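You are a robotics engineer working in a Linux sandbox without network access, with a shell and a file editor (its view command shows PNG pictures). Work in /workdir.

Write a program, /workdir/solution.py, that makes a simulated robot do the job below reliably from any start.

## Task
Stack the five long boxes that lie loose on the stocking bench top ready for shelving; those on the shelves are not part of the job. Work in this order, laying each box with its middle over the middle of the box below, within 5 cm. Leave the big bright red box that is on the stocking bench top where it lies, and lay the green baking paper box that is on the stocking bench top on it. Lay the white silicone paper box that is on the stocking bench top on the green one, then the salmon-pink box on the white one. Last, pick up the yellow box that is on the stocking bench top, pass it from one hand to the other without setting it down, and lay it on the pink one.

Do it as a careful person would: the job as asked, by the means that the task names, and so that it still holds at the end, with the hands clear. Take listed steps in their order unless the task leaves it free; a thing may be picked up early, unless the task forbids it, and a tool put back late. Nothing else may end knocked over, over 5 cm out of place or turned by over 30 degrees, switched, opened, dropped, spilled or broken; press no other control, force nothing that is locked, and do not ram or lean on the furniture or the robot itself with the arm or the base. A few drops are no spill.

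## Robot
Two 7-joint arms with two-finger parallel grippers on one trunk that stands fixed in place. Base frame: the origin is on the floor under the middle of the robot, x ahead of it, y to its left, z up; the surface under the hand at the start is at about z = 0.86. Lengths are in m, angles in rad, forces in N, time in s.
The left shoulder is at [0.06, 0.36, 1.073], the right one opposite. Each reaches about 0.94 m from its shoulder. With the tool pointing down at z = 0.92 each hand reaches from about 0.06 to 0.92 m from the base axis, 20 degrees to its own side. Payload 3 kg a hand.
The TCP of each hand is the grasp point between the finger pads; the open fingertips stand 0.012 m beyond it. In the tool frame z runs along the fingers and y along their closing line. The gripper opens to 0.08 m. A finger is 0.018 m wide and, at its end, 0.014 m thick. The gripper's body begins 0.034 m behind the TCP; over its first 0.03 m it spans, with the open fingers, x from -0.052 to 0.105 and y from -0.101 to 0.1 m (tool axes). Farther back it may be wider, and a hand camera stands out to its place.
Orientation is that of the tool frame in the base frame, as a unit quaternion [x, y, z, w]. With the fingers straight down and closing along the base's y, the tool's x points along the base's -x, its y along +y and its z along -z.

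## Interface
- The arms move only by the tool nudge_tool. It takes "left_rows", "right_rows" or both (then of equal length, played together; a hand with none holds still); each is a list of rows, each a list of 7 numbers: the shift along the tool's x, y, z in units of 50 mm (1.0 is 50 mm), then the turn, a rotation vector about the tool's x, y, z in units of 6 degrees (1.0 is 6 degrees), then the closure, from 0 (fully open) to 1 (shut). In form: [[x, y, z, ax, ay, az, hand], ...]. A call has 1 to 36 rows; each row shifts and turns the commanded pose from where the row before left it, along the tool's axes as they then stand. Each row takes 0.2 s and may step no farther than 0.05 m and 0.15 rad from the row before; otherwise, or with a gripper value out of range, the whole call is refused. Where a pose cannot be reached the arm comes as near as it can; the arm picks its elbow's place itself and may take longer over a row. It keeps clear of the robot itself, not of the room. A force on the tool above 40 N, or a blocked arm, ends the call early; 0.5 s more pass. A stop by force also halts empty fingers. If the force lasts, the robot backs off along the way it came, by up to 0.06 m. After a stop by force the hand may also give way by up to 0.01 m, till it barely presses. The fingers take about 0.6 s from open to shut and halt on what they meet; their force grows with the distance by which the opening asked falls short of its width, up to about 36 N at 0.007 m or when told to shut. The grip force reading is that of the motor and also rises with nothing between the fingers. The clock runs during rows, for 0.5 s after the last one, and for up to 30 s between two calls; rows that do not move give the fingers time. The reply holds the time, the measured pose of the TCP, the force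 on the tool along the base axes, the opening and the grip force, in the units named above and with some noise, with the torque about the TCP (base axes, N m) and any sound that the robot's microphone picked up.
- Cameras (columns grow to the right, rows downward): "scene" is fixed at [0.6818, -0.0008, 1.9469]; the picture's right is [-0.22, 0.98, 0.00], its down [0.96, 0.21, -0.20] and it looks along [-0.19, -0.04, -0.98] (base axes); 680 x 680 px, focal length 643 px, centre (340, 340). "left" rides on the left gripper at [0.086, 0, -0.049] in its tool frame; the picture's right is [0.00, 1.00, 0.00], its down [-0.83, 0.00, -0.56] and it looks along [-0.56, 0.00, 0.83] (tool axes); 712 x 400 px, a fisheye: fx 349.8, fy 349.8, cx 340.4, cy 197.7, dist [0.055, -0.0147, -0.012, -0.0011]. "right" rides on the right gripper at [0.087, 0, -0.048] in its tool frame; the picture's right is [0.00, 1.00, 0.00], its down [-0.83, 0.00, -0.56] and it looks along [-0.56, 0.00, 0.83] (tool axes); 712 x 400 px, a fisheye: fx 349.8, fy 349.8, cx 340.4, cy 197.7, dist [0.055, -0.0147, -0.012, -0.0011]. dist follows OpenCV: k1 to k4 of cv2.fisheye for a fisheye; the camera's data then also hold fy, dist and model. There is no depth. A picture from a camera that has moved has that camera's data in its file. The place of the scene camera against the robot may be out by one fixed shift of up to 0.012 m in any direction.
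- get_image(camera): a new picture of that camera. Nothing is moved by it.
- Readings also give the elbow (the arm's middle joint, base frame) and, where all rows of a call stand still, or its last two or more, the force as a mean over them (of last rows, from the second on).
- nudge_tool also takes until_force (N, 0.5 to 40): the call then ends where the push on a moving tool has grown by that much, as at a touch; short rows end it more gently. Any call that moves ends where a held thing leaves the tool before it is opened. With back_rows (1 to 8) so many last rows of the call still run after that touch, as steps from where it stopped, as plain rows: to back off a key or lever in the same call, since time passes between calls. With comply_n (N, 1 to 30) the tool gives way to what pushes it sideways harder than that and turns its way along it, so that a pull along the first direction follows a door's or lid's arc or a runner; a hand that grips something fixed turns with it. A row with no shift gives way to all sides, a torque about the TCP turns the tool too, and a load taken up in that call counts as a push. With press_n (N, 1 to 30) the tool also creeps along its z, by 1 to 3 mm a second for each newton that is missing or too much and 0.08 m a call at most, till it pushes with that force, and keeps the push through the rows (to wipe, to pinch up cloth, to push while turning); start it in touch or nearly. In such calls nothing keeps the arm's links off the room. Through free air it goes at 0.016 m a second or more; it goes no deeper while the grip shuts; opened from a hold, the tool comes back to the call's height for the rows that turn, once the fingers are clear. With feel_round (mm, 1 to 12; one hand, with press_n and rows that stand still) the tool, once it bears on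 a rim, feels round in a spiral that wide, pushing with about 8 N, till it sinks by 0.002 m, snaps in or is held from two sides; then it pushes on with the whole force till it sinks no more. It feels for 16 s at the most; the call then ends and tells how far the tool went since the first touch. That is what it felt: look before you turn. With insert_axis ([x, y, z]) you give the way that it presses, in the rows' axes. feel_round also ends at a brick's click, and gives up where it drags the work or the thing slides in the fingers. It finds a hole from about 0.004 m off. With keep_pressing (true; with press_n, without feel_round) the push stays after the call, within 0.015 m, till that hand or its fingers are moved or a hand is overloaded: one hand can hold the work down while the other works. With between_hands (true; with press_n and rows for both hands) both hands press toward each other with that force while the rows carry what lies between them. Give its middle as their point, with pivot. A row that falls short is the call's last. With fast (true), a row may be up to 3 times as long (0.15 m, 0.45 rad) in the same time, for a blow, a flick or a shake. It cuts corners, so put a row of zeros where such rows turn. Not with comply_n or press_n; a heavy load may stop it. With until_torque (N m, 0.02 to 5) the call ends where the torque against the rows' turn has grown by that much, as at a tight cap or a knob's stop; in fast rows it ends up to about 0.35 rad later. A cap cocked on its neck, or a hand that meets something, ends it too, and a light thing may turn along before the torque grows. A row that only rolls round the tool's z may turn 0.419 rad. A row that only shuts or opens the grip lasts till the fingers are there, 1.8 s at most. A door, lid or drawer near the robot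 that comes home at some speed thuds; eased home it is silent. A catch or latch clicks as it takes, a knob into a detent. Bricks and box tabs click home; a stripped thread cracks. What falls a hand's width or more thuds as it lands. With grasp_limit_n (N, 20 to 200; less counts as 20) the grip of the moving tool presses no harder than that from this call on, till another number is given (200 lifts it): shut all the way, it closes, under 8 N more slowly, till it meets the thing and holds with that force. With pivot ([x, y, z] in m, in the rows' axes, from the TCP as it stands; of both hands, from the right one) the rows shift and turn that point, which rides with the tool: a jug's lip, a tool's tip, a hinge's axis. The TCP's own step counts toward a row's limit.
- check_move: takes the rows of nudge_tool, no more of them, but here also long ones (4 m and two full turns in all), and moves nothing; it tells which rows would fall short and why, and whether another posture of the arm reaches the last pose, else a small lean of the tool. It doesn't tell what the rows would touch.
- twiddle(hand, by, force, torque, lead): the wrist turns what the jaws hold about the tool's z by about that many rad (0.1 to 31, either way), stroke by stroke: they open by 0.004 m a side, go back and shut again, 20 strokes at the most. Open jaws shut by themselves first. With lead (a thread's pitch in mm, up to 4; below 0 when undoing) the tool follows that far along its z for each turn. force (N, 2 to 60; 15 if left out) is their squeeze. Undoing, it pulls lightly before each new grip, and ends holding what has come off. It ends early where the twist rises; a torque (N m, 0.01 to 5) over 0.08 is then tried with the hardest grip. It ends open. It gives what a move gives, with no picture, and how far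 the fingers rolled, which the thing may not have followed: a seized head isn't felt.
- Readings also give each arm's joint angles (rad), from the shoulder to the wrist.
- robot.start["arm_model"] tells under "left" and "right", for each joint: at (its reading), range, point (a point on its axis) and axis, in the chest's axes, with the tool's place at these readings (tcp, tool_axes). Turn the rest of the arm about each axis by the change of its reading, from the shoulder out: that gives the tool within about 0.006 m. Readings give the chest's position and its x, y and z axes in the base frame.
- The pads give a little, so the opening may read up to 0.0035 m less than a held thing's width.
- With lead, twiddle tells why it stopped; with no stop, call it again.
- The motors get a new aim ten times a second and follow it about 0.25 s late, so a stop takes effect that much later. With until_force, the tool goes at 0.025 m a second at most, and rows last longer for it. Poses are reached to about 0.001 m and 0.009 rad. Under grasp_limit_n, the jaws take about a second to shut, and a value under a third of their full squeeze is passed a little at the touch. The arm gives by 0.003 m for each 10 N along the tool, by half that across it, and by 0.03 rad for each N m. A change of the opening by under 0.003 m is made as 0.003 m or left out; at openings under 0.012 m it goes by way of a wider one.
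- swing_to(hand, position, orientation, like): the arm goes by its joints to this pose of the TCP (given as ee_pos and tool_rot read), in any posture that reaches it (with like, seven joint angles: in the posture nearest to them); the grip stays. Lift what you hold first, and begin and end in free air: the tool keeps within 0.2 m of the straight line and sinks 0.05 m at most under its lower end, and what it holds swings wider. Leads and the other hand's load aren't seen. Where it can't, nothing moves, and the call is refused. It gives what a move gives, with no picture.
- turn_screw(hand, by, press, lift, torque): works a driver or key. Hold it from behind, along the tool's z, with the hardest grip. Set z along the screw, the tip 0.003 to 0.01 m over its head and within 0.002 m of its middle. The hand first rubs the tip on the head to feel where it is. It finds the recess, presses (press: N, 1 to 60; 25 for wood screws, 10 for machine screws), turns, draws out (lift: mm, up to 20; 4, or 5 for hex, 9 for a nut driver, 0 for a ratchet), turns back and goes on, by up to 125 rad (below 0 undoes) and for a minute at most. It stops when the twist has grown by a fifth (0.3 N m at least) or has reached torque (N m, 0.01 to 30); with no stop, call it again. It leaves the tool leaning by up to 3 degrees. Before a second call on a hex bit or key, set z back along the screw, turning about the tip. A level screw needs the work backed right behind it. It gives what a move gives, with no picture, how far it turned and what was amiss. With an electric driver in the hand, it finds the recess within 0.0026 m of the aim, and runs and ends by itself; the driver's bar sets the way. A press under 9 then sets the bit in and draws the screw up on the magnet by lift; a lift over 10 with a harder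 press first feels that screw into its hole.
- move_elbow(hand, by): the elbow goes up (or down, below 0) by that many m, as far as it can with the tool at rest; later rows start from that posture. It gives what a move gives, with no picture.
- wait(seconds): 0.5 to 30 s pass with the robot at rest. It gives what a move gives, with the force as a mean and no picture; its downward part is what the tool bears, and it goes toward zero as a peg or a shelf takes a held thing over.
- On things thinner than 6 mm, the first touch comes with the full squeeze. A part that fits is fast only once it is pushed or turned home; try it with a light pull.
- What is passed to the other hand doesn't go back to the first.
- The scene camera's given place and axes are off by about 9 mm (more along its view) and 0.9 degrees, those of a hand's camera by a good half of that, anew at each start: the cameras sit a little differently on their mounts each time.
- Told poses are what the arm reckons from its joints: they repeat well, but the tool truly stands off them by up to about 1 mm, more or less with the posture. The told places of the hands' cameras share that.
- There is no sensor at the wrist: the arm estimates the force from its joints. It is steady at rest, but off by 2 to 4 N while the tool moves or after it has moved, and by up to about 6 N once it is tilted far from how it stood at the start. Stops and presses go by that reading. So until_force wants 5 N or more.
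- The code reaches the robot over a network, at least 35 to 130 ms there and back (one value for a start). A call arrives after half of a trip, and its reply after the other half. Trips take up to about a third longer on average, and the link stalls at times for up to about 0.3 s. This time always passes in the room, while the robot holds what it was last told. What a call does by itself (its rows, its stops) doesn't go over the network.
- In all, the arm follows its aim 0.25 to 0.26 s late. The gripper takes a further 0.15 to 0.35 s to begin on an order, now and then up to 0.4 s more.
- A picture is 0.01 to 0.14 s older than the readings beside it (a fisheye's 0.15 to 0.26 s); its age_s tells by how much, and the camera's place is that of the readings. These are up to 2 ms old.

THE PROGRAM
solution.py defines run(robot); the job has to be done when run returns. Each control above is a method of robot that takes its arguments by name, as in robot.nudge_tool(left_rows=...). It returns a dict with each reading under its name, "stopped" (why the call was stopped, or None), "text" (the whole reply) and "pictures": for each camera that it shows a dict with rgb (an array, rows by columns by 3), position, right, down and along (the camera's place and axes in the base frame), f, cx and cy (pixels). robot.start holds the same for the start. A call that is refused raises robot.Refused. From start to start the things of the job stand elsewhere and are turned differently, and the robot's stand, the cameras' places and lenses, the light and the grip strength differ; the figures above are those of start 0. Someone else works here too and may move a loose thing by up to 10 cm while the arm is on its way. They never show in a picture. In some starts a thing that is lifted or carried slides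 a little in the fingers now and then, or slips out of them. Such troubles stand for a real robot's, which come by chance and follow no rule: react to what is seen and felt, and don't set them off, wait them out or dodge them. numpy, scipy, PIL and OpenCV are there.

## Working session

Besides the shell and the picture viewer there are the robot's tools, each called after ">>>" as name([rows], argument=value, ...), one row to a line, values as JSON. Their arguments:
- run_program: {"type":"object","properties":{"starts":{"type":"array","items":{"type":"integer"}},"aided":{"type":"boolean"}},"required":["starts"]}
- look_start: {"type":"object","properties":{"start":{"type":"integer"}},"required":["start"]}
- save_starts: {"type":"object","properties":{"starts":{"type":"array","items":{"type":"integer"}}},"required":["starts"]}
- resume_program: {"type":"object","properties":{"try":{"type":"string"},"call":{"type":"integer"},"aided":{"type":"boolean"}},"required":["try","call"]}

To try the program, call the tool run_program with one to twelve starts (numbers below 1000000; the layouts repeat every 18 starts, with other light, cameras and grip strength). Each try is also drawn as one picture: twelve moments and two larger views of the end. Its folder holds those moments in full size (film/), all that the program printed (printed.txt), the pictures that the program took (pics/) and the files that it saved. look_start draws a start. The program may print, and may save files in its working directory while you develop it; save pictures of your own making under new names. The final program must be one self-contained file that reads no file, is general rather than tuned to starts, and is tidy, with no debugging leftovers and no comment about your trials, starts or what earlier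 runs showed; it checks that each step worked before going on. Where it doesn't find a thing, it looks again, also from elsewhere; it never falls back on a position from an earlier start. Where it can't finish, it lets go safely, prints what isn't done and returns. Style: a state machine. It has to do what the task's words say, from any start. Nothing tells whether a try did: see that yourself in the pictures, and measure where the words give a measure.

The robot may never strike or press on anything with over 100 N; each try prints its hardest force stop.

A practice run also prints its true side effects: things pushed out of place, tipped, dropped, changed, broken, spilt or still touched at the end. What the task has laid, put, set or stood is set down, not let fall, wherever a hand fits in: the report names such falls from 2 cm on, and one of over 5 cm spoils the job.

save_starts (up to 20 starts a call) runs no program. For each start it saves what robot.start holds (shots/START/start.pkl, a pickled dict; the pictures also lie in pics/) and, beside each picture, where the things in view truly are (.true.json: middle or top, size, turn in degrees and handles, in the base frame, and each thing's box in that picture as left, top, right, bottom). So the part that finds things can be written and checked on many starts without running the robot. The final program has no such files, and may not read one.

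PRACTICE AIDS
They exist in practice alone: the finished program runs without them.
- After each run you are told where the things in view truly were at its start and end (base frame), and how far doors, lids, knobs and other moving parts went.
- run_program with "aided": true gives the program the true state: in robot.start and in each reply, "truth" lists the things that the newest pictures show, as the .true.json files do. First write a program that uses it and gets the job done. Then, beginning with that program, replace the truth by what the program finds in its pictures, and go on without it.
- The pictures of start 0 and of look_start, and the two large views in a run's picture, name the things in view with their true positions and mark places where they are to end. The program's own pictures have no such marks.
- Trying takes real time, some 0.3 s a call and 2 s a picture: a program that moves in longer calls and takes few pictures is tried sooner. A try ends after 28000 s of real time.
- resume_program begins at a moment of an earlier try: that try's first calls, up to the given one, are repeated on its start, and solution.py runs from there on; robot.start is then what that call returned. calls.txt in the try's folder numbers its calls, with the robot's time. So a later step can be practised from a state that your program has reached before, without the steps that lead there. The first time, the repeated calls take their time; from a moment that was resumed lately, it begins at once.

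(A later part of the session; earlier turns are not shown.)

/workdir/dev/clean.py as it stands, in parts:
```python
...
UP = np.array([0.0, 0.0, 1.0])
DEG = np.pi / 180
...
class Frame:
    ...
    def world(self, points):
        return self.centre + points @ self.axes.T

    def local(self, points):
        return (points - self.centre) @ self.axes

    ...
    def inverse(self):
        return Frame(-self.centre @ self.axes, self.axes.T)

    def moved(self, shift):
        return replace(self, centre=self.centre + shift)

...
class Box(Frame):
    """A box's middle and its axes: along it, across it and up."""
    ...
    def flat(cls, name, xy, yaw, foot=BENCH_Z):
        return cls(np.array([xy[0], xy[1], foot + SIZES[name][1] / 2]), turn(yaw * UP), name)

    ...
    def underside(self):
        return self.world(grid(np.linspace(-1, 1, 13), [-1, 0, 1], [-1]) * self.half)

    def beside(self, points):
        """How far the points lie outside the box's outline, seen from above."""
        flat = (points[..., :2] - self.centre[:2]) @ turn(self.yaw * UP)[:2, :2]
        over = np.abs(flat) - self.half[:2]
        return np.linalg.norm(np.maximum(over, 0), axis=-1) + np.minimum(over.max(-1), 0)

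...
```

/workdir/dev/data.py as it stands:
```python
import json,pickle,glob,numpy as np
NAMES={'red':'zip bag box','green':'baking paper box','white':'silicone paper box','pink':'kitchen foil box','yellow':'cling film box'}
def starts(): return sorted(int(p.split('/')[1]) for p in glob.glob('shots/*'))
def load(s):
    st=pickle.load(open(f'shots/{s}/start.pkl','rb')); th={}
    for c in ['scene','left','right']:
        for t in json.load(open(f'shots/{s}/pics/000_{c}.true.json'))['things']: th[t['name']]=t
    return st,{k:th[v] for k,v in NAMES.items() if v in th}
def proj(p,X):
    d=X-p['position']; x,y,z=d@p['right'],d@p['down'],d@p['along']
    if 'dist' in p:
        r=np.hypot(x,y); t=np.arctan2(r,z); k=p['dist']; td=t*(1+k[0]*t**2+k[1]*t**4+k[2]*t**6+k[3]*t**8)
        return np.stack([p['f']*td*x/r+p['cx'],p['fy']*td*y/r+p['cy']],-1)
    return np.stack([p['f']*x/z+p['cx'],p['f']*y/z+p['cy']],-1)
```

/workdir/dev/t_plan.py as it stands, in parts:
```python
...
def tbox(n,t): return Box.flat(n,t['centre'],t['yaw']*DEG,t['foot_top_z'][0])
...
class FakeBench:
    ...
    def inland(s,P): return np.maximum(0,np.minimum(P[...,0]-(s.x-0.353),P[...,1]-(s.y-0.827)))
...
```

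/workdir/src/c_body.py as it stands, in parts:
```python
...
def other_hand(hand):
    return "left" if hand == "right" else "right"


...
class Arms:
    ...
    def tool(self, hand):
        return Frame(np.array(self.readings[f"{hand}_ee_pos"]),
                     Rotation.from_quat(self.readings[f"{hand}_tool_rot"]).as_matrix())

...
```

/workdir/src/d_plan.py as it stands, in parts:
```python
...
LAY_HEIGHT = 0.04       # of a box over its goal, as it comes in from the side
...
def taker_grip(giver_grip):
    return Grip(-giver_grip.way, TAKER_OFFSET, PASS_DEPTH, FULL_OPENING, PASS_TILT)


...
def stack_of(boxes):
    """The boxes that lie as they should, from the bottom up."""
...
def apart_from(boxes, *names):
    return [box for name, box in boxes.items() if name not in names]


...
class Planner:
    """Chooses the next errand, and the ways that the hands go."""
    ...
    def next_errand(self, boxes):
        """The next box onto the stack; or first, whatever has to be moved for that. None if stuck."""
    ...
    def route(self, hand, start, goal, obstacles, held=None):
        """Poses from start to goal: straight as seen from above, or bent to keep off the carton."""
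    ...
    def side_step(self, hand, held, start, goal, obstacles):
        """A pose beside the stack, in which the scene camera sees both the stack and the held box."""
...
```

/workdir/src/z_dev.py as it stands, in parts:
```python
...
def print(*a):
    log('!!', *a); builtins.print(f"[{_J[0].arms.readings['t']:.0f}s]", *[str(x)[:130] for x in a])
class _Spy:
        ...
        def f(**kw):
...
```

>>> run_program(starts=[45,54,56,57,58,59,61,62,67,69,70,71], aided=false)

```text
start 45: the program ran to its end; ended at 619 s after 354 calls; force stops 0; side effects: none; picture: runs/028_start45/film.png
truly, at the start (base frame, m): baking paper box middle [0.434, -0.414, 0.889], turned 84.0 degrees; zip bag box middle [0.551, -0.31, 0.891], turned -94.0 degrees; silicone paper box middle [0.736, -0.342, 0.885], turned -92.0 degrees; kitchen foil box middle [0.755, 0.08, 0.888], turned -90.0 degrees; cling film box middle [0.504, 0.144, 0.885], turned -82.0 degrees
truly, at the end (base frame, m): baking paper box middle [0.552, -0.309, 0.951], turned 86.0 degrees; zip bag box middle [0.551, -0.31, 0.891], turned -94.0 degrees; silicone paper box middle [0.553, -0.308, 1.004], turned -94.0 degrees; kitchen foil box middle [0.552, -0.309, 1.057], turned -94.0 degrees; cling film box middle [0.551, -0.306, 1.109], turned -94.0 degrees; sponge middle [0.52, 0.55, 0.876]; ink pad middle [0.52, 0.4, 0.868], turned -90.0 degrees
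truly, parts that move: right cupboard door turns from 0 (shut) to 105 (open) degrees: 0 at the start, 0 to 0 on the way, 0 at the end; right carton flap turns from 0 (shut) to 150 (open) degrees: 112 at the start, 112 to 112 on the way, 112 at the end; front carton flap turns from 0 (shut) to 150 (open) degrees: 128 at the start, 128 to 128.1 on the way, 128.1 at the end; left carton flap turns from 0 (shut) to 150 (open) degrees: 108 at the start, 108 to 108 on the way, 108 at the end; back carton flap turns from 0 (shut) to 150 (open) degrees: 102 at the start, 102 to 102 on the way, 102 at the end; clear key slides from 0 (shut) to 4 (open) mm: -0 at the start, -0 to -0 on the way, -0 at the end; top bench drawer slides from 0 (shut) to 400 (open) mm: 0 at the start, 0 to 0 on the way, 0 at the end; print key slides from 0 (shut) to 4 (open) mm: -0 at the start, -0 to -0 on the way, -0 at the end
[124s] Setback in pass: the left hand did not get there: stopped in row 6 (left hand): the held thing left the tool; the commanded pose i
[147s] Setback in pass: the left hand did not get there: stopped in row 5 (left hand): the held thing left the tool; the commanded pose i
[196s] Setback in aim: the right hand did not get there: stopped in row 23 (right hand): the held thing left the tool; the commanded pose
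[334s] Setback in aim: the right hand did not get there: stopped in row 20 (right hand): the held thing left the tool; the commanded pose
[439s] Setback in aim: the right hand did not get there: stopped in row 9 (right hand): the held thing left the tool; the commanded pose 
[493s] Setback in aim: the right hand did not get there: stopped in row 7 (right hand): the held thing left the tool; the commanded pose 
[521s] Setback in aim: the right hand did not get there: stopped in row 13 (right hand): the held thing left the tool; the commanded pose
[546s] Setback in pass: the left hand did not get there: stopped in row 5 (left hand): the held thing left the tool; the commanded pose i
[619s] The five boxes are stacked.

start 54: the program ran to its end; ended at 280 s after 155 calls; force stops 0; side effects: none; picture: runs/028_start54/film.png
truly, at the start (base frame, m): baking paper box middle [0.465, -0.147, 0.889], turned -93.0 degrees; zip bag box middle [0.67, -0.251, 0.891], turned 78.0 degrees; silicone paper box middle [0.832, -0.12, 0.885], turned -97.0 degrees; kitchen foil box middle [0.755, 0.23, 0.888], turned -90.0 degrees; cling film box middle [0.525, 0.251, 0.885], turned 77.0 degrees; front carton flap middle [0.894, 0.205, 1.007], turned to 128.0 degrees (shut 0.0, open 150.0); delivery note middle [0.71, 0.42, 0.86], turned -94.0 degrees
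truly, at the end (base frame, m): baking paper box middle [0.67, -0.252, 0.951], turned -102.0 degrees; zip bag box middle [0.67, -0.251, 0.891], turned 78.0 degrees; silicone paper box middle [0.672, -0.253, 1.004], turned -102.0 degrees; kitchen foil box middle [0.673, -0.251, 1.057], turned -102.0 degrees; cling film box middle [0.676, -0.249, 1.109], turned 78.0 degrees; ink pad middle [0.52, 0.55, 0.868], turned -90.0 degrees; sponge middle [0.52, 0.7, 0.876]
truly, parts that move: front carton flap turns from 0 (shut) to 150 (open) degrees: 128 at the start, 128 to 128.1 on the way, 128.1 at the end; right carton flap turns from 0 (shut) to 150 (open) degrees: 112 at the start, 112 to 112 on the way, 112 at the end; right cupboard door turns from 0 (shut) to 105 (open) degrees: 0 at the start, 0 to 0 on the way, 0 at the end; left carton flap turns from 0 (shut) to 150 (open) degrees: 108 at the start, 108 to 108 on the way, 108 at the end; clear key slides from 0 (shut) to 4 (open) mm: -0 at the start, -0 to -0 on the way, -0 at the end; print key slides from 0 (shut) to 4 (open) mm: -0 at the start, -0 to -0 on the way, -0 at the end
[32s] Setback in lay: the right hand did not get there: stopped in row 10 (right hand): the held thing left the tool; the commanded pose
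[280s] The five boxes are stacked.

start 56: the program ran to its end; ended at 185 s after 105 calls; force stops 0; side effects: none; picture: runs/028_start56/film.png
truly, at the start (base frame, m): baking paper box middle [0.528, 0.048, 0.889], turned 3.0 degrees; zip bag box middle [0.591, -0.198, 0.891], turned 102.0 degrees; silicone paper box middle [0.78, -0.118, 0.885], turned -88.0 degrees; kitchen foil box middle [0.705, 0.28, 0.888], turned -90.0 degrees; cling film box middle [0.509, 0.205, 0.885], turned -29.0 degrees; front carton flap middle [0.844, 0.255, 1.007], turned to 128.0 degrees (shut 0.0, open 150.0); delivery note middle [0.66, 0.47, 0.86], turned -94.0 degrees; rubber stamp middle [0.78, 0.465, 0.899], turned -82.0 degrees; ink pad middle [0.47, 0.6, 0.868], turned -90.0 degrees
truly, at the end (base frame, m): baking paper box middle [0.591, -0.198, 0.951], turned -78.0 degrees; zip bag box middle [0.591, -0.198, 0.891], turned 102.0 degrees; silicone paper box middle [0.591, -0.198, 1.004], turned -78.0 degrees; kitchen foil box middle [0.591, -0.198, 1.057], turned -78.0 degrees; cling film box middle [0.592, -0.196, 1.109], turned -79.0 degrees; ink pad middle [0.47, 0.6, 0.868], turned -90.0 degrees; sponge middle [0.47, 0.75, 0.876]
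truly, parts that move: front carton flap turns from 0 (shut) to 150 (open) degrees: 128 at the start, 128 to 128 on the way, 128 at the end; right carton flap turns from 0 (shut) to 150 (open) degrees: 112 at the start, 112 to 112 on the way, 112 at the end; left carton flap turns from 0 (shut) to 150 (open) degrees: 108 at the start, 108 to 108 on the way, 108 at the end; clear key slides from 0 (shut) to 4 (open) mm: -0 at the start, -0 to -0 on the way, -0 at the end; back carton flap turns from 0 (shut) to 150 (open) degrees: 102 at the start, 102 to 102 on the way, 102 at the end; print key slides from 0 (shut) to 4 (open) mm: -0 at the start, -0 to -0 on the way, -0 at the end
[185s] The five boxes are stacked.

start 57: the program ran to its end; ended at 237 s after 141 calls; force stops 0; side effects: none; picture: runs/028_start57/film.png
truly, at the start (base frame, m): baking paper box middle [0.487, -0.232, 0.889], turned -66.0 degrees; zip bag box middle [0.684, -0.181, 0.891], turned 88.0 degrees; silicone paper box middle [0.79, -0.2, 0.885], turned -90.0 degrees; kitchen foil box middle [0.755, 0.18, 0.888], turned -90.0 degrees; cling film box middle [0.499, 0.217, 0.885], turned 107.0 degrees; front carton flap middle [0.894, 0.155, 1.007], turned to 128.0 degrees (shut 0.0, open 150.0); delivery note middle [0.71, 0.37, 0.86], turned -94.0 degrees; rubber stamp middle [0.83, 0.365, 0.899], turned -82.0 degrees; ink pad middle [0.52, 0.5, 0.868], turned -90.0 degrees
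truly, at the end (base frame, m): baking paper box middle [0.684, -0.181, 0.951], turned -92.0 degrees; zip bag box middle [0.684, -0.181, 0.891], turned 88.0 degrees; silicone paper box middle [0.684, -0.181, 1.004], turned -92.0 degrees; kitchen foil box middle [0.683, -0.18, 1.057], turned -92.0 degrees; cling film box middle [0.683, -0.181, 1.109], turned 87.0 degrees; sponge middle [0.52, 0.65, 0.876]; ink pad middle [0.52, 0.5, 0.868], turned -90.0 degrees
truly, parts that move: front carton flap turns from 0 (shut) to 150 (open) degrees: 128 at the start, 128 to 128 on the way, 128 at the end; right carton flap turns from 0 (shut) to 150 (open) degrees: 112 at the start, 112 to 112 on the way, 112 at the end; right cupboard door turns from 0 (shut) to 105 (open) degrees: 0 at the start, 0 to 0 on the way, 0 at the end; left carton flap turns from 0 (shut) to 150 (open) degrees: 108 at the start, 108 to 108 on the way, 108 at the end; clear key slides from 0 (shut) to 4 (open) mm: -0 at the start, -0 to -0 on the way, -0 at the end
[236s] The five boxes are stacked.

start 58: the program ran to its end; ended at 310 s after 181 calls; force stops 0; side effects: none; picture: runs/028_start58/film.png
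truly, at the start (base frame, m): baking paper box middle [0.506, -0.39, 0.889], turned -89.0 degrees; zip bag box middle [0.672, -0.485, 0.891], turned 98.0 degrees; silicone paper box middle [0.8, -0.183, 0.885], turned -88.0 degrees; kitchen foil box middle [0.705, 0.08, 0.888], turned -90.0 degrees; cling film box middle [0.413, 0.172, 0.885], turned -95.0 degrees; front carton flap middle [0.844, 0.055, 1.007], turned to 128.0 degrees (shut 0.0, open 150.0); delivery note middle [0.66, 0.27, 0.86], turned -94.0 degrees; rubber stamp middle [0.78, 0.265, 0.899], turned -82.0 degrees; handle bag roll middle [0.929, 0.057, 0.935], turned -90.0 degrees; left carton flap middle [0.955, 0.226, 1.011], turned to 108.0 degrees (shut 0.0, open 150.0); handle bag roll middle [0.902, 0.057, 0.89], turned -90.0 degrees; ink pad middle [0.47, 0.4, 0.868], turned -90.0 degrees; clear key middle [0.843, 0.354, 0.901], slid to -0.0 (shut 0.0, open 0.004)
truly, at the end (base frame, m): baking paper box middle [0.674, -0.487, 0.95], turned -83.0 degrees; zip bag box middle [0.672, -0.485, 0.891], turned 98.0 degrees; silicone paper box middle [0.674, -0.491, 1.004], turned -82.0 degrees; kitchen foil box middle [0.675, -0.489, 1.057], turned -82.0 degrees; cling film box middle [0.673, -0.488, 1.109], turned -82.0 degrees; sponge middle [0.47, 0.55, 0.876]; ink pad middle [0.47, 0.4, 0.868], turned -90.0 degrees
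truly, parts that move: front carton flap turns from 0 (shut) to 150 (open) degrees: 128 at the start, 128 to 128 on the way, 128 at the end; left carton flap turns from 0 (shut) to 150 (open) degrees: 108 at the start, 108 to 108 on the way, 108 at the end; clear key slides from 0 (shut) to 4 (open) mm: -0 at the start, -0 to -0 on the way, -0 at the end; right carton flap turns from 0 (shut) to 150 (open) degrees: 112 at the start, 112 to 112 on the way, 112 at the end; back carton flap turns from 0 (shut) to 150 (open) degrees: 102 at the start, 102 to 102 on the way, 102 at the end
[30s] Setback in aim: the right hand did not get there: stopped in row 9 (right hand): the held thing left the tool; the commanded pose 
[56s] Setback in lay: the right hand did not get there: stopped in row 4 (right hand): the held thing left the tool; the commanded pose 
[84s] Setback in lay: the right hand did not get there: stopped in row 6 (right hand): the held thing left the tool; the commanded pose 
[108s] Setback in aim: the right hand did not get there: stopped in row 5 (right hand): the held thing left the tool; the commanded pose 
[132s] Setback in aim: the right hand did not get there: stopped in row 6 (right hand): the held thing left the tool; the commanded pose 
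[310s] The five boxes are stacked.

start 59: the program ran to its end; ended at 177 s after 105 calls; force stops 0; side effects: none; picture: runs/028_start59/film.png
truly, at the start (base frame, m): baking paper box middle [0.447, -0.324, 0.889], turned 110.0 degrees; zip bag box middle [0.593, -0.29, 0.891], turned -90.0 degrees; silicone paper box middle [0.759, -0.269, 0.885], turned 89.0 degrees; kitchen foil box middle [0.705, 0.08, 0.888], turned -90.0 degrees; cling film box middle [0.498, 0.028, 0.885], turned -40.0 degrees; front carton flap middle [0.844, 0.055, 1.007], turned to 128.0 degrees (shut 0.0, open 150.0); delivery note middle [0.66, 0.27, 0.86], turned -94.0 degrees; rubber stamp middle [0.78, 0.265, 0.899], turned -82.0 degrees; handle bag roll middle [0.929, 0.057, 0.935], turned -90.0 degrees; handle bag roll middle [0.902, 0.057, 0.89], turned -90.0 degrees; right carton flap middle [0.955, -0.119, 1.01], turned to 112.0 degrees (shut 0.0, open 150.0)
truly, at the end (base frame, m): baking paper box middle [0.593, -0.29, 0.95], turned 90.0 degrees; zip bag box middle [0.593, -0.29, 0.891], turned -90.0 degrees; silicone paper box middle [0.592, -0.292, 1.004], turned 90.0 degrees; kitchen foil box middle [0.59, -0.289, 1.056], turned -90.0 degrees; cling film box middle [0.589, -0.288, 1.109], turned -89.0 degrees; sponge middle [0.47, 0.55, 0.876]; ink pad middle [0.47, 0.4, 0.868], turned -90.0 degrees
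truly, parts that move: front carton flap turns from 0 (shut) to 150 (open) degrees: 128 at the start, 128 to 128 on the way, 128 at the end; right carton flap turns from 0 (shut) to 150 (open) degrees: 112 at the start, 112 to 112 on the way, 112 at the end; left carton flap turns from 0 (shut) to 150 (open) degrees: 108 at the start, 108 to 108 on the way, 108 at the end; clear key slides from 0 (shut) to 4 (open) mm: -0 at the start, -0 to -0 on the way, -0 at the end; top bench drawer slides from 0 (shut) to 400 (open) mm: 0 at the start, 0 to 0 on the way, 0 at the end; print key slides from 0 (shut) to 4 (open) mm: -0 at the start, -0 to -0 on the way, -0 at the end; kitchen scale tare button slides from 0 (shut) to 2 (open) mm: -0 at the start, -0 to -0 on the way, -0 at the end; station power switch turns from -12 (shut) to 12 (open) degrees: 12 at the start, 12 to 12 on the way, 12 at the end
[177s] The five boxes are stacked.

start 61: the program ran to its end; ended at 256 s after 153 calls; force stops 0; side effects: none; picture: runs/028_start61/film.png
truly, at the start (base frame, m): baking paper box middle [0.397, -0.354, 0.889], turned -89.0 degrees; zip bag box middle [0.543, -0.29, 0.891], turned -90.0 degrees; silicone paper box middle [0.645, -0.387, 0.885], turned 101.0 degrees; kitchen foil box middle [0.655, 0.08, 0.888], turned -90.0 degrees; cling film box middle [0.444, 0.012, 0.885], turned -178.0 degrees; front carton flap middle [0.794, 0.055, 1.007], turned to 128.0 degrees (shut 0.0, open 150.0); handle bag roll middle [0.879, 0.057, 0.935], turned -90.0 degrees; delivery note middle [0.61, 0.27, 0.86], turned -94.0 degrees; handle bag roll middle [0.852, 0.057, 0.89], turned -90.0 degrees; rubber stamp middle [0.73, 0.265, 0.899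], turned -82.0 degrees; right carton flap middle [0.905, -0.119, 1.01], turned to 112.0 degrees (shut 0.0, open 150.0); left carton flap middle [0.905, 0.226, 1.011], turned to 108.0 degrees (shut 0.0, open 150.0); open carton middle [0.905, 0.055, 0.916], turned -90.0 degrees; handle bag roll middle [0.931, 0.055, 0.935], turned -90.0 degrees; back carton flap middle [1.0, 0.055, 1.016], turned to 102.0 degrees (shut 0.0, open 150.0); handle bag roll middle [0.958, 0.053, 0.89], turned -90.0 degrees
truly, at the end (base frame, m): baking paper box middle [0.545, -0.288, 0.95], turned -90.0 degrees; zip bag box middle [0.543, -0.29, 0.891], turned -90.0 degrees; silicone paper box middle [0.546, -0.291, 1.004], turned 90.0 degrees; kitchen foil box middle [0.547, -0.291, 1.057], turned -90.0 degrees; cling film box middle [0.548, -0.291, 1.109], turned -90.0 degrees; sponge middle [0.42, 0.55, 0.876]; ink pad middle [0.42, 0.4, 0.868], turned -90.0 degrees; kitchen scale middle [0.655, 0.605, 0.869], turned 0.0 degrees
truly, parts that move: front carton flap turns from 0 (shut) to 150 (open) degrees: 128 at the start, 128 to 128 on the way, 128 at the end; right carton flap turns from 0 (shut) to 150 (open) degrees: 112 at the start, 112 to 112 on the way, 112 at the end; left carton flap turns from 0 (shut) to 150 (open) degrees: 108 at the start, 108 to 108 on the way, 108 at the end; back carton flap turns from 0 (shut) to 150 (open) degrees: 102 at the start, 102 to 102 on the way, 102 at the end; clear key slides from 0 (shut) to 4 (open) mm: -0 at the start, -0 to -0 on the way, -0 at the end; kitchen scale tare button slides from 0 (shut) to 2 (open) mm: -0 at the start, -0 to -0 on the way, -0 at the end; print key slides from 0 (shut) to 4 (open) mm: -0 at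 the start, -0 to -0 on the way, -0 at the end
[191s] Setback in lay: the right hand did not get there: stopped in row 4 (right hand): the held thing left the tool; the commanded pose 
[215s] Setback in aim: the right hand did not get there: stopped in row 8 (right hand): the held thing left the tool; the commanded pose 
[256s] The five boxes are stacked.

start 62: the program ran to its end; ended at 213 s after 120 calls; force stops 0; side effects: none; picture: runs/028_start62/film.png
truly, at the start (base frame, m): baking paper box middle [0.454, -0.048, 0.889], turned -96.0 degrees; zip bag box middle [0.659, -0.098, 0.891], turned -109.0 degrees; silicone paper box middle [0.824, -0.125, 0.885], turned 102.0 degrees; kitchen foil box middle [0.755, 0.28, 0.888], turned -90.0 degrees; cling film box middle [0.477, 0.332, 0.885], turned -69.0 degrees; front carton flap middle [0.894, 0.255, 1.007], turned to 128.0 degrees (shut 0.0, open 150.0)
truly, at the end (base frame, m): baking paper box middle [0.661, -0.099, 0.951], turned -109.0 degrees; zip bag box middle [0.659, -0.098, 0.891], turned -109.0 degrees; silicone paper box middle [0.664, -0.097, 1.004], turned 71.0 degrees; kitchen foil box middle [0.667, -0.093, 1.057], turned -109.0 degrees; cling film box middle [0.669, -0.093, 1.109], turned -109.0 degrees; ink pad middle [0.52, 0.6, 0.868], turned -90.0 degrees; sponge middle [0.52, 0.75, 0.876]
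truly, parts that move: front carton flap turns from 0 (shut) to 150 (open) degrees: 128 at the start, 128 to 128 on the way, 128 at the end; right cupboard door turns from 0 (shut) to 105 (open) degrees: 0 at the start, 0 to 0 on the way, 0 at the end; right carton flap turns from 0 (shut) to 150 (open) degrees: 112 at the start, 112 to 112 on the way, 112 at the end; left carton flap turns from 0 (shut) to 150 (open) degrees: 108 at the start, 108 to 108 on the way, 108 at the end; clear key slides from 0 (shut) to 4 (open) mm: -0 at the start, -0 to -0 on the way, -0 at the end
[144s] Setback in pass: the left hand did not get there: stopped in row 9 (left hand): the held thing left the tool; the commanded pose i
[213s] The five boxes are stacked.

start 67: the program ran to its end; ended at 209 s after 119 calls; force stops 0; side effects: none; picture: runs/028_start67/film.png
truly, at the start (base frame, m): baking paper box middle [0.51, -0.288, 0.889], turned -71.0 degrees; zip bag box middle [0.643, -0.14, 0.891], turned -90.0 degrees; silicone paper box middle [0.802, -0.197, 0.885], turned -117.0 degrees; kitchen foil box middle [0.755, 0.23, 0.888], turned -90.0 degrees; cling film box middle [0.59, 0.307, 0.885], turned -76.0 degrees; front carton flap middle [0.894, 0.205, 1.007], turned to 128.0 degrees (shut 0.0, open 150.0); delivery note middle [0.71, 0.42, 0.86], turned -94.0 degrees; handle bag roll middle [0.979, 0.207, 0.935], turned -90.0 degrees; handle bag roll middle [0.952, 0.207, 0.89], turned -90.0 degrees; rubber stamp middle [0.83, 0.415, 0.899], turned -82.0 degrees; right carton flap middle [1.005, 0.031, 1.01], turned to 112.0 degrees (shut 0.0, open 150.0); open carton middle [1.005, 0.205, 0.916], turned -90.0 degrees; handle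 bag roll middle [1.005, 0.205, 0.89], turned -90.0 degrees; handle bag roll middle [1.031, 0.205, 0.935], turned -90.0 degrees; left carton flap middle [1.005, 0.376, 1.011], turned to 108.0 degrees (shut 0.0, open 150.0)
truly, at the end (base frame, m): baking paper box middle [0.643, -0.14, 0.951], turned -90.0 degrees; zip bag box middle [0.643, -0.14, 0.891], turned -90.0 degrees; silicone paper box middle [0.641, -0.138, 1.004], turned -90.0 degrees; kitchen foil box middle [0.641, -0.136, 1.057], turned -90.0 degrees; cling film box middle [0.639, -0.135, 1.109], turned -90.0 degrees; ink pad middle [0.52, 0.55, 0.868], turned -90.0 degrees; sponge middle [0.52, 0.7, 0.876]
truly, parts that move: front carton flap turns from 0 (shut) to 150 (open) degrees: 128 at the start, 128 to 128 on the way, 128 at the end; right carton flap turns from 0 (shut) to 150 (open) degrees: 112 at the start, 112 to 112 on the way, 112 at the end; left carton flap turns from 0 (shut) to 150 (open) degrees: 108 at the start, 108 to 108 on the way, 108 at the end; right cupboard door turns from 0 (shut) to 105 (open) degrees: 0 at the start, 0 to 0 on the way, 0 at the end; clear key slides from 0 (shut) to 4 (open) mm: -0 at the start, -0 to -0 on the way, -0 at the end; station power switch turns from -12 (shut) to 12 (open) degrees: 12 at the start, 12 to 12 on the way, 12 at the end; print key slides from 0 (shut) to 4 (open) mm: -0 at the start, -0 to -0 on the way, -0 at the end
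[159s] Setback in aim: the right hand did not get there: stopped in row 4 (right hand): the held thing left the tool; the commanded pose 
[209s] The five boxes are stacked.

start 69: the program ran to its end; ended at 191 s after 122 calls; force stops 0; side effects: none; picture: runs/028_start69/film.png
truly, at the start (base frame, m): baking paper box middle [0.491, -0.325, 0.889], turned 86.0 degrees; zip bag box middle [0.658, -0.383, 0.891], turned -86.0 degrees; silicone paper box middle [0.749, -0.221, 0.885], turned 93.0 degrees; kitchen foil box middle [0.705, 0.13, 0.888], turned -90.0 degrees; cling film box middle [0.451, 0.153, 0.885], turned -99.0 degrees; front carton flap middle [0.844, 0.105, 1.007], turned to 128.0 degrees (shut 0.0, open 150.0); right carton flap middle [0.955, -0.069, 1.01], turned to 112.0 degrees (shut 0.0, open 150.0); delivery note middle [0.66, 0.32, 0.86], turned -94.0 degrees
truly, at the end (base frame, m): baking paper box middle [0.658, -0.383, 0.951], turned 94.0 degrees; zip bag box middle [0.658, -0.383, 0.891], turned -86.0 degrees; silicone paper box middle [0.658, -0.384, 1.004], turned 94.0 degrees; kitchen foil box middle [0.657, -0.383, 1.057], turned -87.0 degrees; cling film box middle [0.656, -0.382, 1.109], turned -87.0 degrees; sponge middle [0.47, 0.6, 0.876]; ink pad middle [0.47, 0.45, 0.868], turned -90.0 degrees
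truly, parts that move: front carton flap turns from 0 (shut) to 150 (open) degrees: 128 at the start, 128 to 128.1 on the way, 128.1 at the end; right carton flap turns from 0 (shut) to 150 (open) degrees: 112 at the start, 112 to 112 on the way, 112 at the end; back carton flap turns from 0 (shut) to 150 (open) degrees: 102 at the start, 102 to 102 on the way, 102 at the end; left carton flap turns from 0 (shut) to 150 (open) degrees: 108 at the start, 108 to 108 on the way, 108 at the end; clear key slides from 0 (shut) to 4 (open) mm: -0 at the start, -0 to -0 on the way, -0 at the end; top bench drawer slides from 0 (shut) to 400 (open) mm: 0 at the start, 0 to 0 on the way, 0 at the end
[191s] The five boxes are stacked.

start 70: the program ran to its end; ended at 185 s after 105 calls; force stops 0; side effects: none; picture: runs/028_start70/film.png
truly, at the start (base frame, m): baking paper box middle [0.41, -0.116, 0.889], turned -90.0 degrees; zip bag box middle [0.524, -0.139, 0.891], turned 99.0 degrees; silicone paper box middle [0.694, -0.262, 0.885], turned 74.0 degrees; kitchen foil box middle [0.655, 0.23, 0.888], turned -90.0 degrees; cling film box middle [0.445, 0.262, 0.885], turned -63.0 degrees; front carton flap middle [0.794, 0.205, 1.007], turned to 128.0 degrees (shut 0.0, open 150.0); display tray middle [0.915, -0.2, 0.88], turned -89.0 degrees; right carton flap middle [0.905, 0.031, 1.01], turned to 112.0 degrees (shut 0.0, open 150.0); small bag roll middle [0.91, -0.435, 0.886], turned 1.0 degrees; delivery note middle [0.61, 0.42, 0.86], turned -94.0 degrees; handle bag roll middle [0.879, 0.207, 0.935], turned -90.0 degrees
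truly, at the end (base frame, m): baking paper box middle [0.525, -0.138, 0.951], turned -81.0 degrees; zip bag box middle [0.524, -0.139, 0.891], turned 99.0 degrees; silicone paper box middle [0.524, -0.139, 1.004], turned 99.0 degrees; kitchen foil box middle [0.524, -0.138, 1.057], turned -81.0 degrees; cling film box middle [0.523, -0.136, 1.109], turned -81.0 degrees; ink pad middle [0.42, 0.55, 0.868], turned -90.0 degrees; sponge middle [0.42, 0.7, 0.876]; delivery note middle [0.612, 0.42, 0.86], turned -94.0 degrees
truly, parts that move: front carton flap turns from 0 (shut) to 150 (open) degrees: 128 at the start, 128 to 128 on the way, 128 at the end; right carton flap turns from 0 (shut) to 150 (open) degrees: 112 at the start, 112 to 112 on the way, 112 at the end; left carton flap turns from 0 (shut) to 150 (open) degrees: 108 at the start, 108 to 108 on the way, 108 at the end; clear key slides from 0 (shut) to 4 (open) mm: -0 at the start, -0 to -0 on the way, -0 at the end; back carton flap turns from 0 (shut) to 150 (open) degrees: 102 at the start, 102 to 102 on the way, 102 at the end; print key slides from 0 (shut) to 4 (open) mm: -0 at the start, -0 to -0 on the way, -0 at the end; station power switch turns from -12 (shut) to 12 (open) degrees: 12 at the start, 12 to 12 on the way, 12 at the end
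[185s] The five boxes are stacked.

start 71: the program ran to its end; ended at 168 s after 105 calls; force stops 0; side effects: none; picture: runs/028_start71/film.png
truly, at the start (base frame, m): baking paper box middle [0.392, -0.181, 0.889], turned 79.0 degrees; zip bag box middle [0.587, -0.253, 0.891], turned 105.0 degrees; silicone paper box middle [0.74, -0.195, 0.885], turned -78.0 degrees; kitchen foil box middle [0.655, 0.23, 0.888], turned -90.0 degrees; cling film box middle [0.469, 0.269, 0.885], turned -79.0 degrees; front carton flap middle [0.794, 0.205, 1.007], turned to 128.0 degrees (shut 0.0, open 150.0); right carton flap middle [0.905, 0.031, 1.01], turned to 112.0 degrees (shut 0.0, open 150.0); handle bag roll middle [0.879, 0.207, 0.935], turned -90.0 degrees; handle bag roll middle [0.852, 0.207, 0.89], turned -90.0 degrees; open carton middle [0.905, 0.205, 0.916], turned -90.0 degrees; handle bag roll middle [0.931, 0.205, 0.935], turned -90.0 degrees; handle bag roll middle [0.905, 0.205, 0.89], turned -90.0 degrees; rubber stamp middle [0.73, 0.415, 0.899], turned -82.0 degrees; delivery note middle [0.61, 0.42, 0.86], turned -94.0 degrees; left carton flap middle [0.905, 0.376, 1.011], turned to 108.0 degrees (shut 0.0, open 150.0); back carton flap middle [1.0, 0.205, 1.016], turned to 102.0 degrees (shut 0.0, open 150.0)
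truly, at the end (base frame, m): baking paper box middle [0.588, -0.251, 0.951], turned 105.0 degrees; zip bag box middle [0.587, -0.253, 0.891], turned 105.0 degrees; silicone paper box middle [0.587, -0.25, 1.004], turned -75.0 degrees; kitchen foil box middle [0.587, -0.25, 1.057], turned -75.0 degrees; cling film box middle [0.587, -0.252, 1.109], turned -75.0 degrees; ink pad middle [0.42, 0.55, 0.868], turned -90.0 degrees; sponge middle [0.42, 0.7, 0.876]; delivery note middle [0.614, 0.42, 0.86], turned -94.0 degrees
truly, parts that move: front carton flap turns from 0 (shut) to 150 (open) degrees: 128 at the start, 128 to 128 on the way, 128 at the end; right carton flap turns from 0 (shut) to 150 (open) degrees: 112 at the start, 112 to 112 on the way, 112 at the end; left carton flap turns from 0 (shut) to 150 (open) degrees: 108 at the start, 108 to 108 on the way, 108 at the end; back carton flap turns from 0 (shut) to 150 (open) degrees: 102 at the start, 102 to 102 on the way, 102 at the end; clear key slides from 0 (shut) to 4 (open) mm: -0 at the start, -0 to -0 on the way, -0 at the end; station power switch turns from -12 (shut) to 12 (open) degrees: 12 at the start, 12 to 12 on the way, 12 at the end; print key slides from 0 (shut) to 4 (open) mm: -0 at the start, -0 to -0 on the way, -0 at the end
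[168s] The five boxes are stacked.
```

```bash
cd /workdir; cat dev/t_slip.py; python3 dev/t_slip.py 28 | cut -c1-220; python3 dev/sum.py 28 45 58 | grep -v '^ *$' | cut -c1-200
```

```text
import pickle,glob,sys,numpy as np
N=('baking paper box','silicone paper box','kitchen foil box','cling film box')
for d in sorted((d for r in sys.argv[1:] for d in glob.glob(f'runs/{int(r):03d}_*')),key=lambda d:(d[5:8],int(d.split('start')[1]))):
    try: calls=pickle.load(open(d+'/calls.pkl','rb'))
    except Exception: continue
    prev=None; t0={}
    for i,(k,kw,r) in enumerate(calls):
        if k!='nudge_tool': continue
        for h in('left','right'):
            if prev:
                a,b=prev[h+'_grasp_force']>6 and prev[h+'_gripper_width']>0.04, r[h+'_grasp_force']>6 and r[h+'_gripper_width']>0.04
                if b and not a: t0[h]=r['t']
                if a and not b and (h+'_rows' not in kw or kw[h+'_rows'][-1][6]==1):
                    tr=[(t['name'][:6],t['centre'],t['tilt']) for t in r.get('truth') or [] if t['name'] in N and np.hypot(*(np.subtract(t['centre'],r[h+'_ee_pos'])[:2]))<0.12]
                    print(d[5:],i,h,f"held {prev['t']-t0[h]:.1f}..{r['t']-t0[h]:.1f}s",prev[h+'_ee_pos'],'->',r[h+'_ee_pos'],(r['stopped'] or '')[:70],tr[:2])
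        prev=r
028_start45 79 left held 1.8..3.5s [0.4959, 0.1896, 0.9207] -> [0.5285, 0.2048, 0.9596] stopped in row 6 (left hand): the held thing left the tool; the comman []
028_start45 93 left held 1.8..3.6s [0.5162, 0.1977, 0.9219] -> [0.5302, 0.2053, 0.9619] stopped in row 5 (left hand): the held thing left the tool; the comman []
028_start45 120 right held 7.3..12.2s [0.5272, 0.1167, 0.9557] -> [0.6785, -0.3593, 1.1294] stopped in row 23 (right hand): the held thing left the tool; the comm []
028_start45 198 right held 1.8..7.9s [0.6013, 0.1183, 0.9142] -> [0.6882, -0.2242, 1.0914] stopped in row 20 (right hand): the held thing left the tool; the comm []
028_start45 259 right held 1.8..5.5s [0.6889, 0.0037, 0.9203] -> [0.7003, -0.1269, 1.0832] stopped in row 9 (right hand): the held thing left the tool; the comma []
028_start45 286 right held 7.6..10.0s [0.6211, 0.1146, 0.9576] -> [0.6424, 0.0022, 1.048] stopped in row 7 (right hand): the held thing left the tool; the comma []
028_start45 300 right held 1.7..6.0s [0.6374, 0.0689, 0.9165] -> [0.6719, -0.1111, 1.0919] stopped in row 13 (right hand): the held thing left the tool; the comm []
028_start45 314 left held 1.8..3.6s [0.674, -0.0421, 0.9221] -> [0.6593, 0.027, 0.9953] stopped in row 5 (left hand): the held thing left the tool; the comman []
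028_start54 15 right held 1.8..5.0s [0.8297, -0.1465, 0.9225] -> [0.8124, -0.2845, 0.9612] stopped in row 10 (right hand): the held thing left the tool; the comm []
028_start58 15 right held 1.8..5.4s [0.5056, -0.3881, 0.9255] -> [0.5144, -0.5051, 0.9986] stopped in row 9 (right hand): the held thing left the tool; the comma []
028_start58 32 right held 5.2..8.0s [0.5146, -0.5051, 0.9972] -> [0.5246, -0.5041, 0.9415] stopped in row 4 (right hand): the held thing left the tool; the comma []
028_start58 49 right held 5.1..8.5s [0.5141, -0.5049, 0.998] -> [0.5697, -0.497, 0.9776] stopped in row 6 (right hand): the held thing left the tool; the comma []
028_start58 63 right held 1.8..4.8s [0.5231, -0.5033, 0.9257] -> [0.5137, -0.5043, 0.9952] stopped in row 5 (right hand): the held thing left the tool; the comma []
028_start58 77 right held 2.6..5.6s [0.5131, -0.5043, 0.9271] -> [0.5137, -0.505, 0.9971] stopped in row 6 (right hand): the held thing left the tool; the comma []
028_start61 112 right held 13.2..14.8s [0.3876, -0.331, 1.1567] -> [0.3879, -0.3302, 1.0869] stopped in row 4 (right hand): the held thing left the tool; the comma []
028_start61 126 right held 1.7..5.2s [0.3848, -0.2885, 0.9168] -> [0.3881, -0.2909, 1.1369] stopped in row 8 (right hand): the held thing left the tool; the comma []
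028_start62 80 left held 1.8..4.3s [0.4618, 0.3771, 0.9201] -> [0.53, 0.2084, 0.959] stopped in row 9 (left hand): the held thing left the tool; the comman []
028_start67 92 right held 7.1..8.6s [0.5581, 0.2793, 0.9579] -> [0.5447, 0.2009, 0.9414] stopped in row 4 (right hand): the held thing left the tool; the comma []
028_start45 gR[0,.019,.08,0,0] wR pR[.038,.018,.08,8,0] yL[.047,.018,.08,14.0,0] 
      stop call 79 stopped in row 6 (left hand): the held thing left the tool; the commanded pose is now the  at [0.5285, 0.2048, 0.9596] F [-0.3, -0.9, -1.0]
      yL[.047,.018,.08,14.0,0] 
      stop call 93 stopped in row 5 (left hand): the held thing left the tool; the commanded pose is now the  at [0.5302, 0.2053, 0.9619] F [0.9, -0.4, -0.6]
      yL[.047,.018,.08,14.0,0] 
      stop call 120 stopped in row 23 (right hand): the held thing left the tool; the commanded pose is now th at [0.6785, -0.3593, 1.1294] F [-1.0, -0.2, -0.9]
      pR> yR~c3.1_press-1,0,0_by_[_0.02_-0.____0.__] yR>[0,.015,.08,0,0] pR yR 
      stop call 198 stopped in row 20 (right hand): the held thing left the tool; the commanded pose is now th at [0.6882, -0.2242, 1.0914] F [-0.6, -2.2, -0.5]
      pR> yR~c2.9_press-1,0,0_by_[0.01_0.16_0.__] pR yR[-.038,.018,.08,-8.0,0] 
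      stop call 259 stopped in row 9 (right hand): the held thing left the tool; the commanded pose is now the at [0.7003, -0.1269, 1.0832] F [0.2, -1.3, -0.4]
      yL[.047,.018,.08,14.0,0] 
      stop call 286 stopped in row 7 (right hand): the held thing left the tool; the commanded pose is now the at [0.6424, 0.0022, 1.048] F [0.3, -1.6, -0.9]
      yR 
      stop call 300 stopped in row 13 (right hand): the held thing left the tool; the commanded pose is now th at [0.6719, -0.1111, 1.0919] F [0.0, -0.5, -1.4]
      yL[.047,.018,.08,14.0,0] 
      stop call 314 stopped in row 5 (left hand): the held thing left the tool; the commanded pose is now the  at [0.6593, 0.027, 0.9953] F [0.5, -0.6, 0.8]
      yL[.047,.018,.08,14.0,0]
      err 
028_start58 gR 
      stop call 15 stopped in row 9 (right hand): the held thing left the tool; the commanded pose is now the at [0.5144, -0.5051, 0.9986] F [-3.7, 0.0, 0.6]
      gR 
      stop call 32 stopped in row 4 (right hand): the held thing left the tool; the commanded pose is now the at [0.5246, -0.5041, 0.9415] F [-1.3, 1.8, -0.1]
      gR 
      stop call 49 stopped in row 6 (right hand): the held thing left the tool; the commanded pose is now the at [0.5697, -0.497, 0.9776] F [-1.7, -1.3, -1.8]
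      gR 
      stop call 63 stopped in row 5 (right hand): the held thing left the tool; the commanded pose is now the at [0.5137, -0.5043, 0.9952] F [-1.2, -0.6, -0.6]
      gR 
      stop call 77 stopped in row 6 (right hand): the held thing left the tool; the commanded pose is now the at [0.5137, -0.505, 0.9971] F [-0.6, 0.1, 0.2]
      gR wR pR yL[.047,.018,.08,14.0,0]
      err 
```

View /workdir/runs/028_start45/film.png

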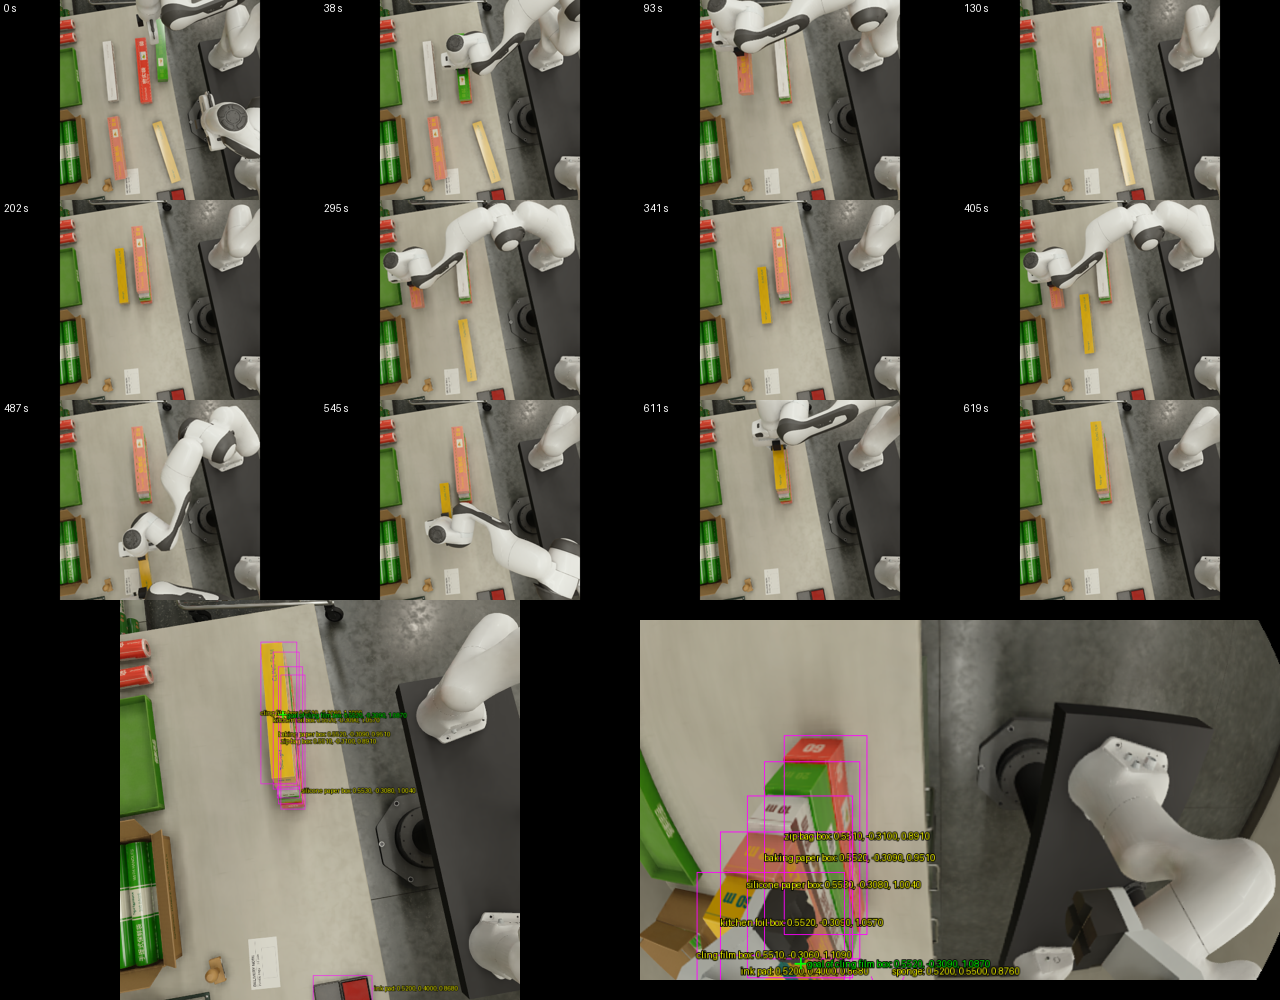

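```bash
cd /workdir; cat > dev/t_fall.py <<'E'
"""Let the yellow box fall at places along its way from the pass to the stack, and see what the planner needs."""
import sys,collections; sys.path.insert(0,'dev')
exec(open('dev/t_plan.py').read().split("if __name__")[0])
tot=collections.Counter()
for s in ([int(a) for a in sys.argv[1:]] or range(18)):
    st,th=load(s); boxes={n:tbox(n,t) for n,t in th.items()}; fb=FakeBench(boxes['pink'].centre[:2]); pl=Planner(fb)
    while True:
        e=pl.next_errand(boxes)
        if e.meeting: break
        boxes[e.name]=e.goal
    taker=other_hand(e.hand); tool=taker_grip(e.grip).tool(e.meeting); held=tool.inverse()@e.meeting
    obs=apart_from(boxes,'yellow'); side=pl.side_step(taker,held,e.meeting,e.goal,obs)
    way=pl.route(taker,tool,side,obs,held)+pl.route(taker,side,(e.goal@held.inverse()).moved(LAY_HEIGHT*UP),obs,held)
    P=np.array([(t@held).centre for t in way]); d=np.r_[0,np.cumsum(np.linalg.norm(np.diff(P,axis=0),axis=1))]
    out=''; red=boxes['red']
    for m in np.arange(0.025,d[-1],0.05):
        b=way[np.searchsorted(d,m)]@held; f=Box.flat('yellow',b.centre,b.yaw)
        if red.beside(f.centre)<-0.003: out+='^'; continue
        hit=red.beside(f.underside()).min()<0
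        if hit:
            a,c,_=red.local(f.centre); f=Box.flat('yellow',red.world(np.array([a,np.sign(c)*0.09,0])),red.yaw)
        if fb.inland(f.centre)<0.01: out+='!'; tot['off']+=1; continue
        B=dict(boxes,yellow=f); p2=Planner(fb); p2.taker=taker; seq=''
        for i in range(8):
            x=p2.next_errand(B)
            if not x: seq+='S'; break
            if x.name=='yellow' and x.hand!=taker: seq+='G'
            elif isinstance(x.grip,Press): seq+='p'
            elif x.name!='yellow' and not x.stacking: seq+='U'
            elif x.name=='yellow' and not x.stacking: seq+='a'
            B[x.name]=x.goal
            if len(stack_of(B))==5: break
        else: seq+='L'
        k=next((c for c in 'SLGUpa' if c in seq),'.'); tot[k]+=1; out+=k
    sb_=side@held
    print(s,taker[0],f"red({red.centre[0]:.2f},{red.centre[1]:.2f},{red.yaw/DEG:.0f}) inland {fb.inland(red.centre):.2f} side dx {sb_.centre[0]-red.centre[0]:.2f} len {d[-1]:.2f}",out,flush=True)
print(tot)
E
time python3 dev/t_fall.py
```

```text
0 r red(0.67,-0.25,78) inland 0.27 side dx -0.16 len 0.73 ...........pGG^
1 r red(0.57,-0.36,94) inland 0.21 side dx 0.16 len 1.10 ........GGUUUUUUUUULL^
2 r red(0.59,-0.20,102) inland 0.24 side dx 0.16 len 1.10 .......GGGGUUUUUUUUUL^
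3 r red(0.68,-0.18,88) inland 0.28 side dx -0.16 len 0.72 ...........GGG
4 r red(0.67,-0.48,98) inland 0.26 side dx -0.16 len 1.05 ..................pp^
5 r red(0.59,-0.29,-90) inland 0.24 side dx -0.16 len 0.99 ................ppU^
6 r red(0.64,-0.29,-90) inland 0.24 side dx -0.16 len 0.80 .............pp^
7 r red(0.54,-0.29,-90) inland 0.24 side dx -0.16 len 0.80 .............pp^
8 r red(0.66,-0.10,-109) inland 0.26 side dx -0.15 len 0.72 ...........GGG
9 r red(0.55,-0.31,-94) inland 0.15 side dx 0.13 len 0.97 .......GGGUUUUUUUUU
10 l red(0.60,-0.13,-91) inland 0.20 side dx -0.13 len 0.85 .......pppp...pp^
11 l red(0.54,-0.09,-90) inland 0.24 side dx -0.16 len 0.60 .........GG^
12 r red(0.54,-0.29,-90) inland 0.24 side dx -0.16 len 0.80 .............pp^
13 r red(0.64,-0.14,-90) inland 0.24 side dx -0.16 len 0.65 ..........pp^
14 r red(0.70,-0.31,82) inland 0.25 side dx -0.16 len 1.04 .................ppL^
15 r red(0.66,-0.38,-86) inland 0.31 side dx -0.16 len 0.94 ...............ppL^
16 r red(0.52,-0.14,99) inland 0.22 side dx -0.16 len 1.16 ..........pp........pp^
17 r red(0.59,-0.25,105) inland 0.28 side dx -0.15 len 1.04 ........pp.......ppL^
Counter({'.': 222, 'p': 31, 'U': 28, 'G': 19, 'L': 6})
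real	5m56.400s
user	5m45.894s
sys	0m3.701s
```

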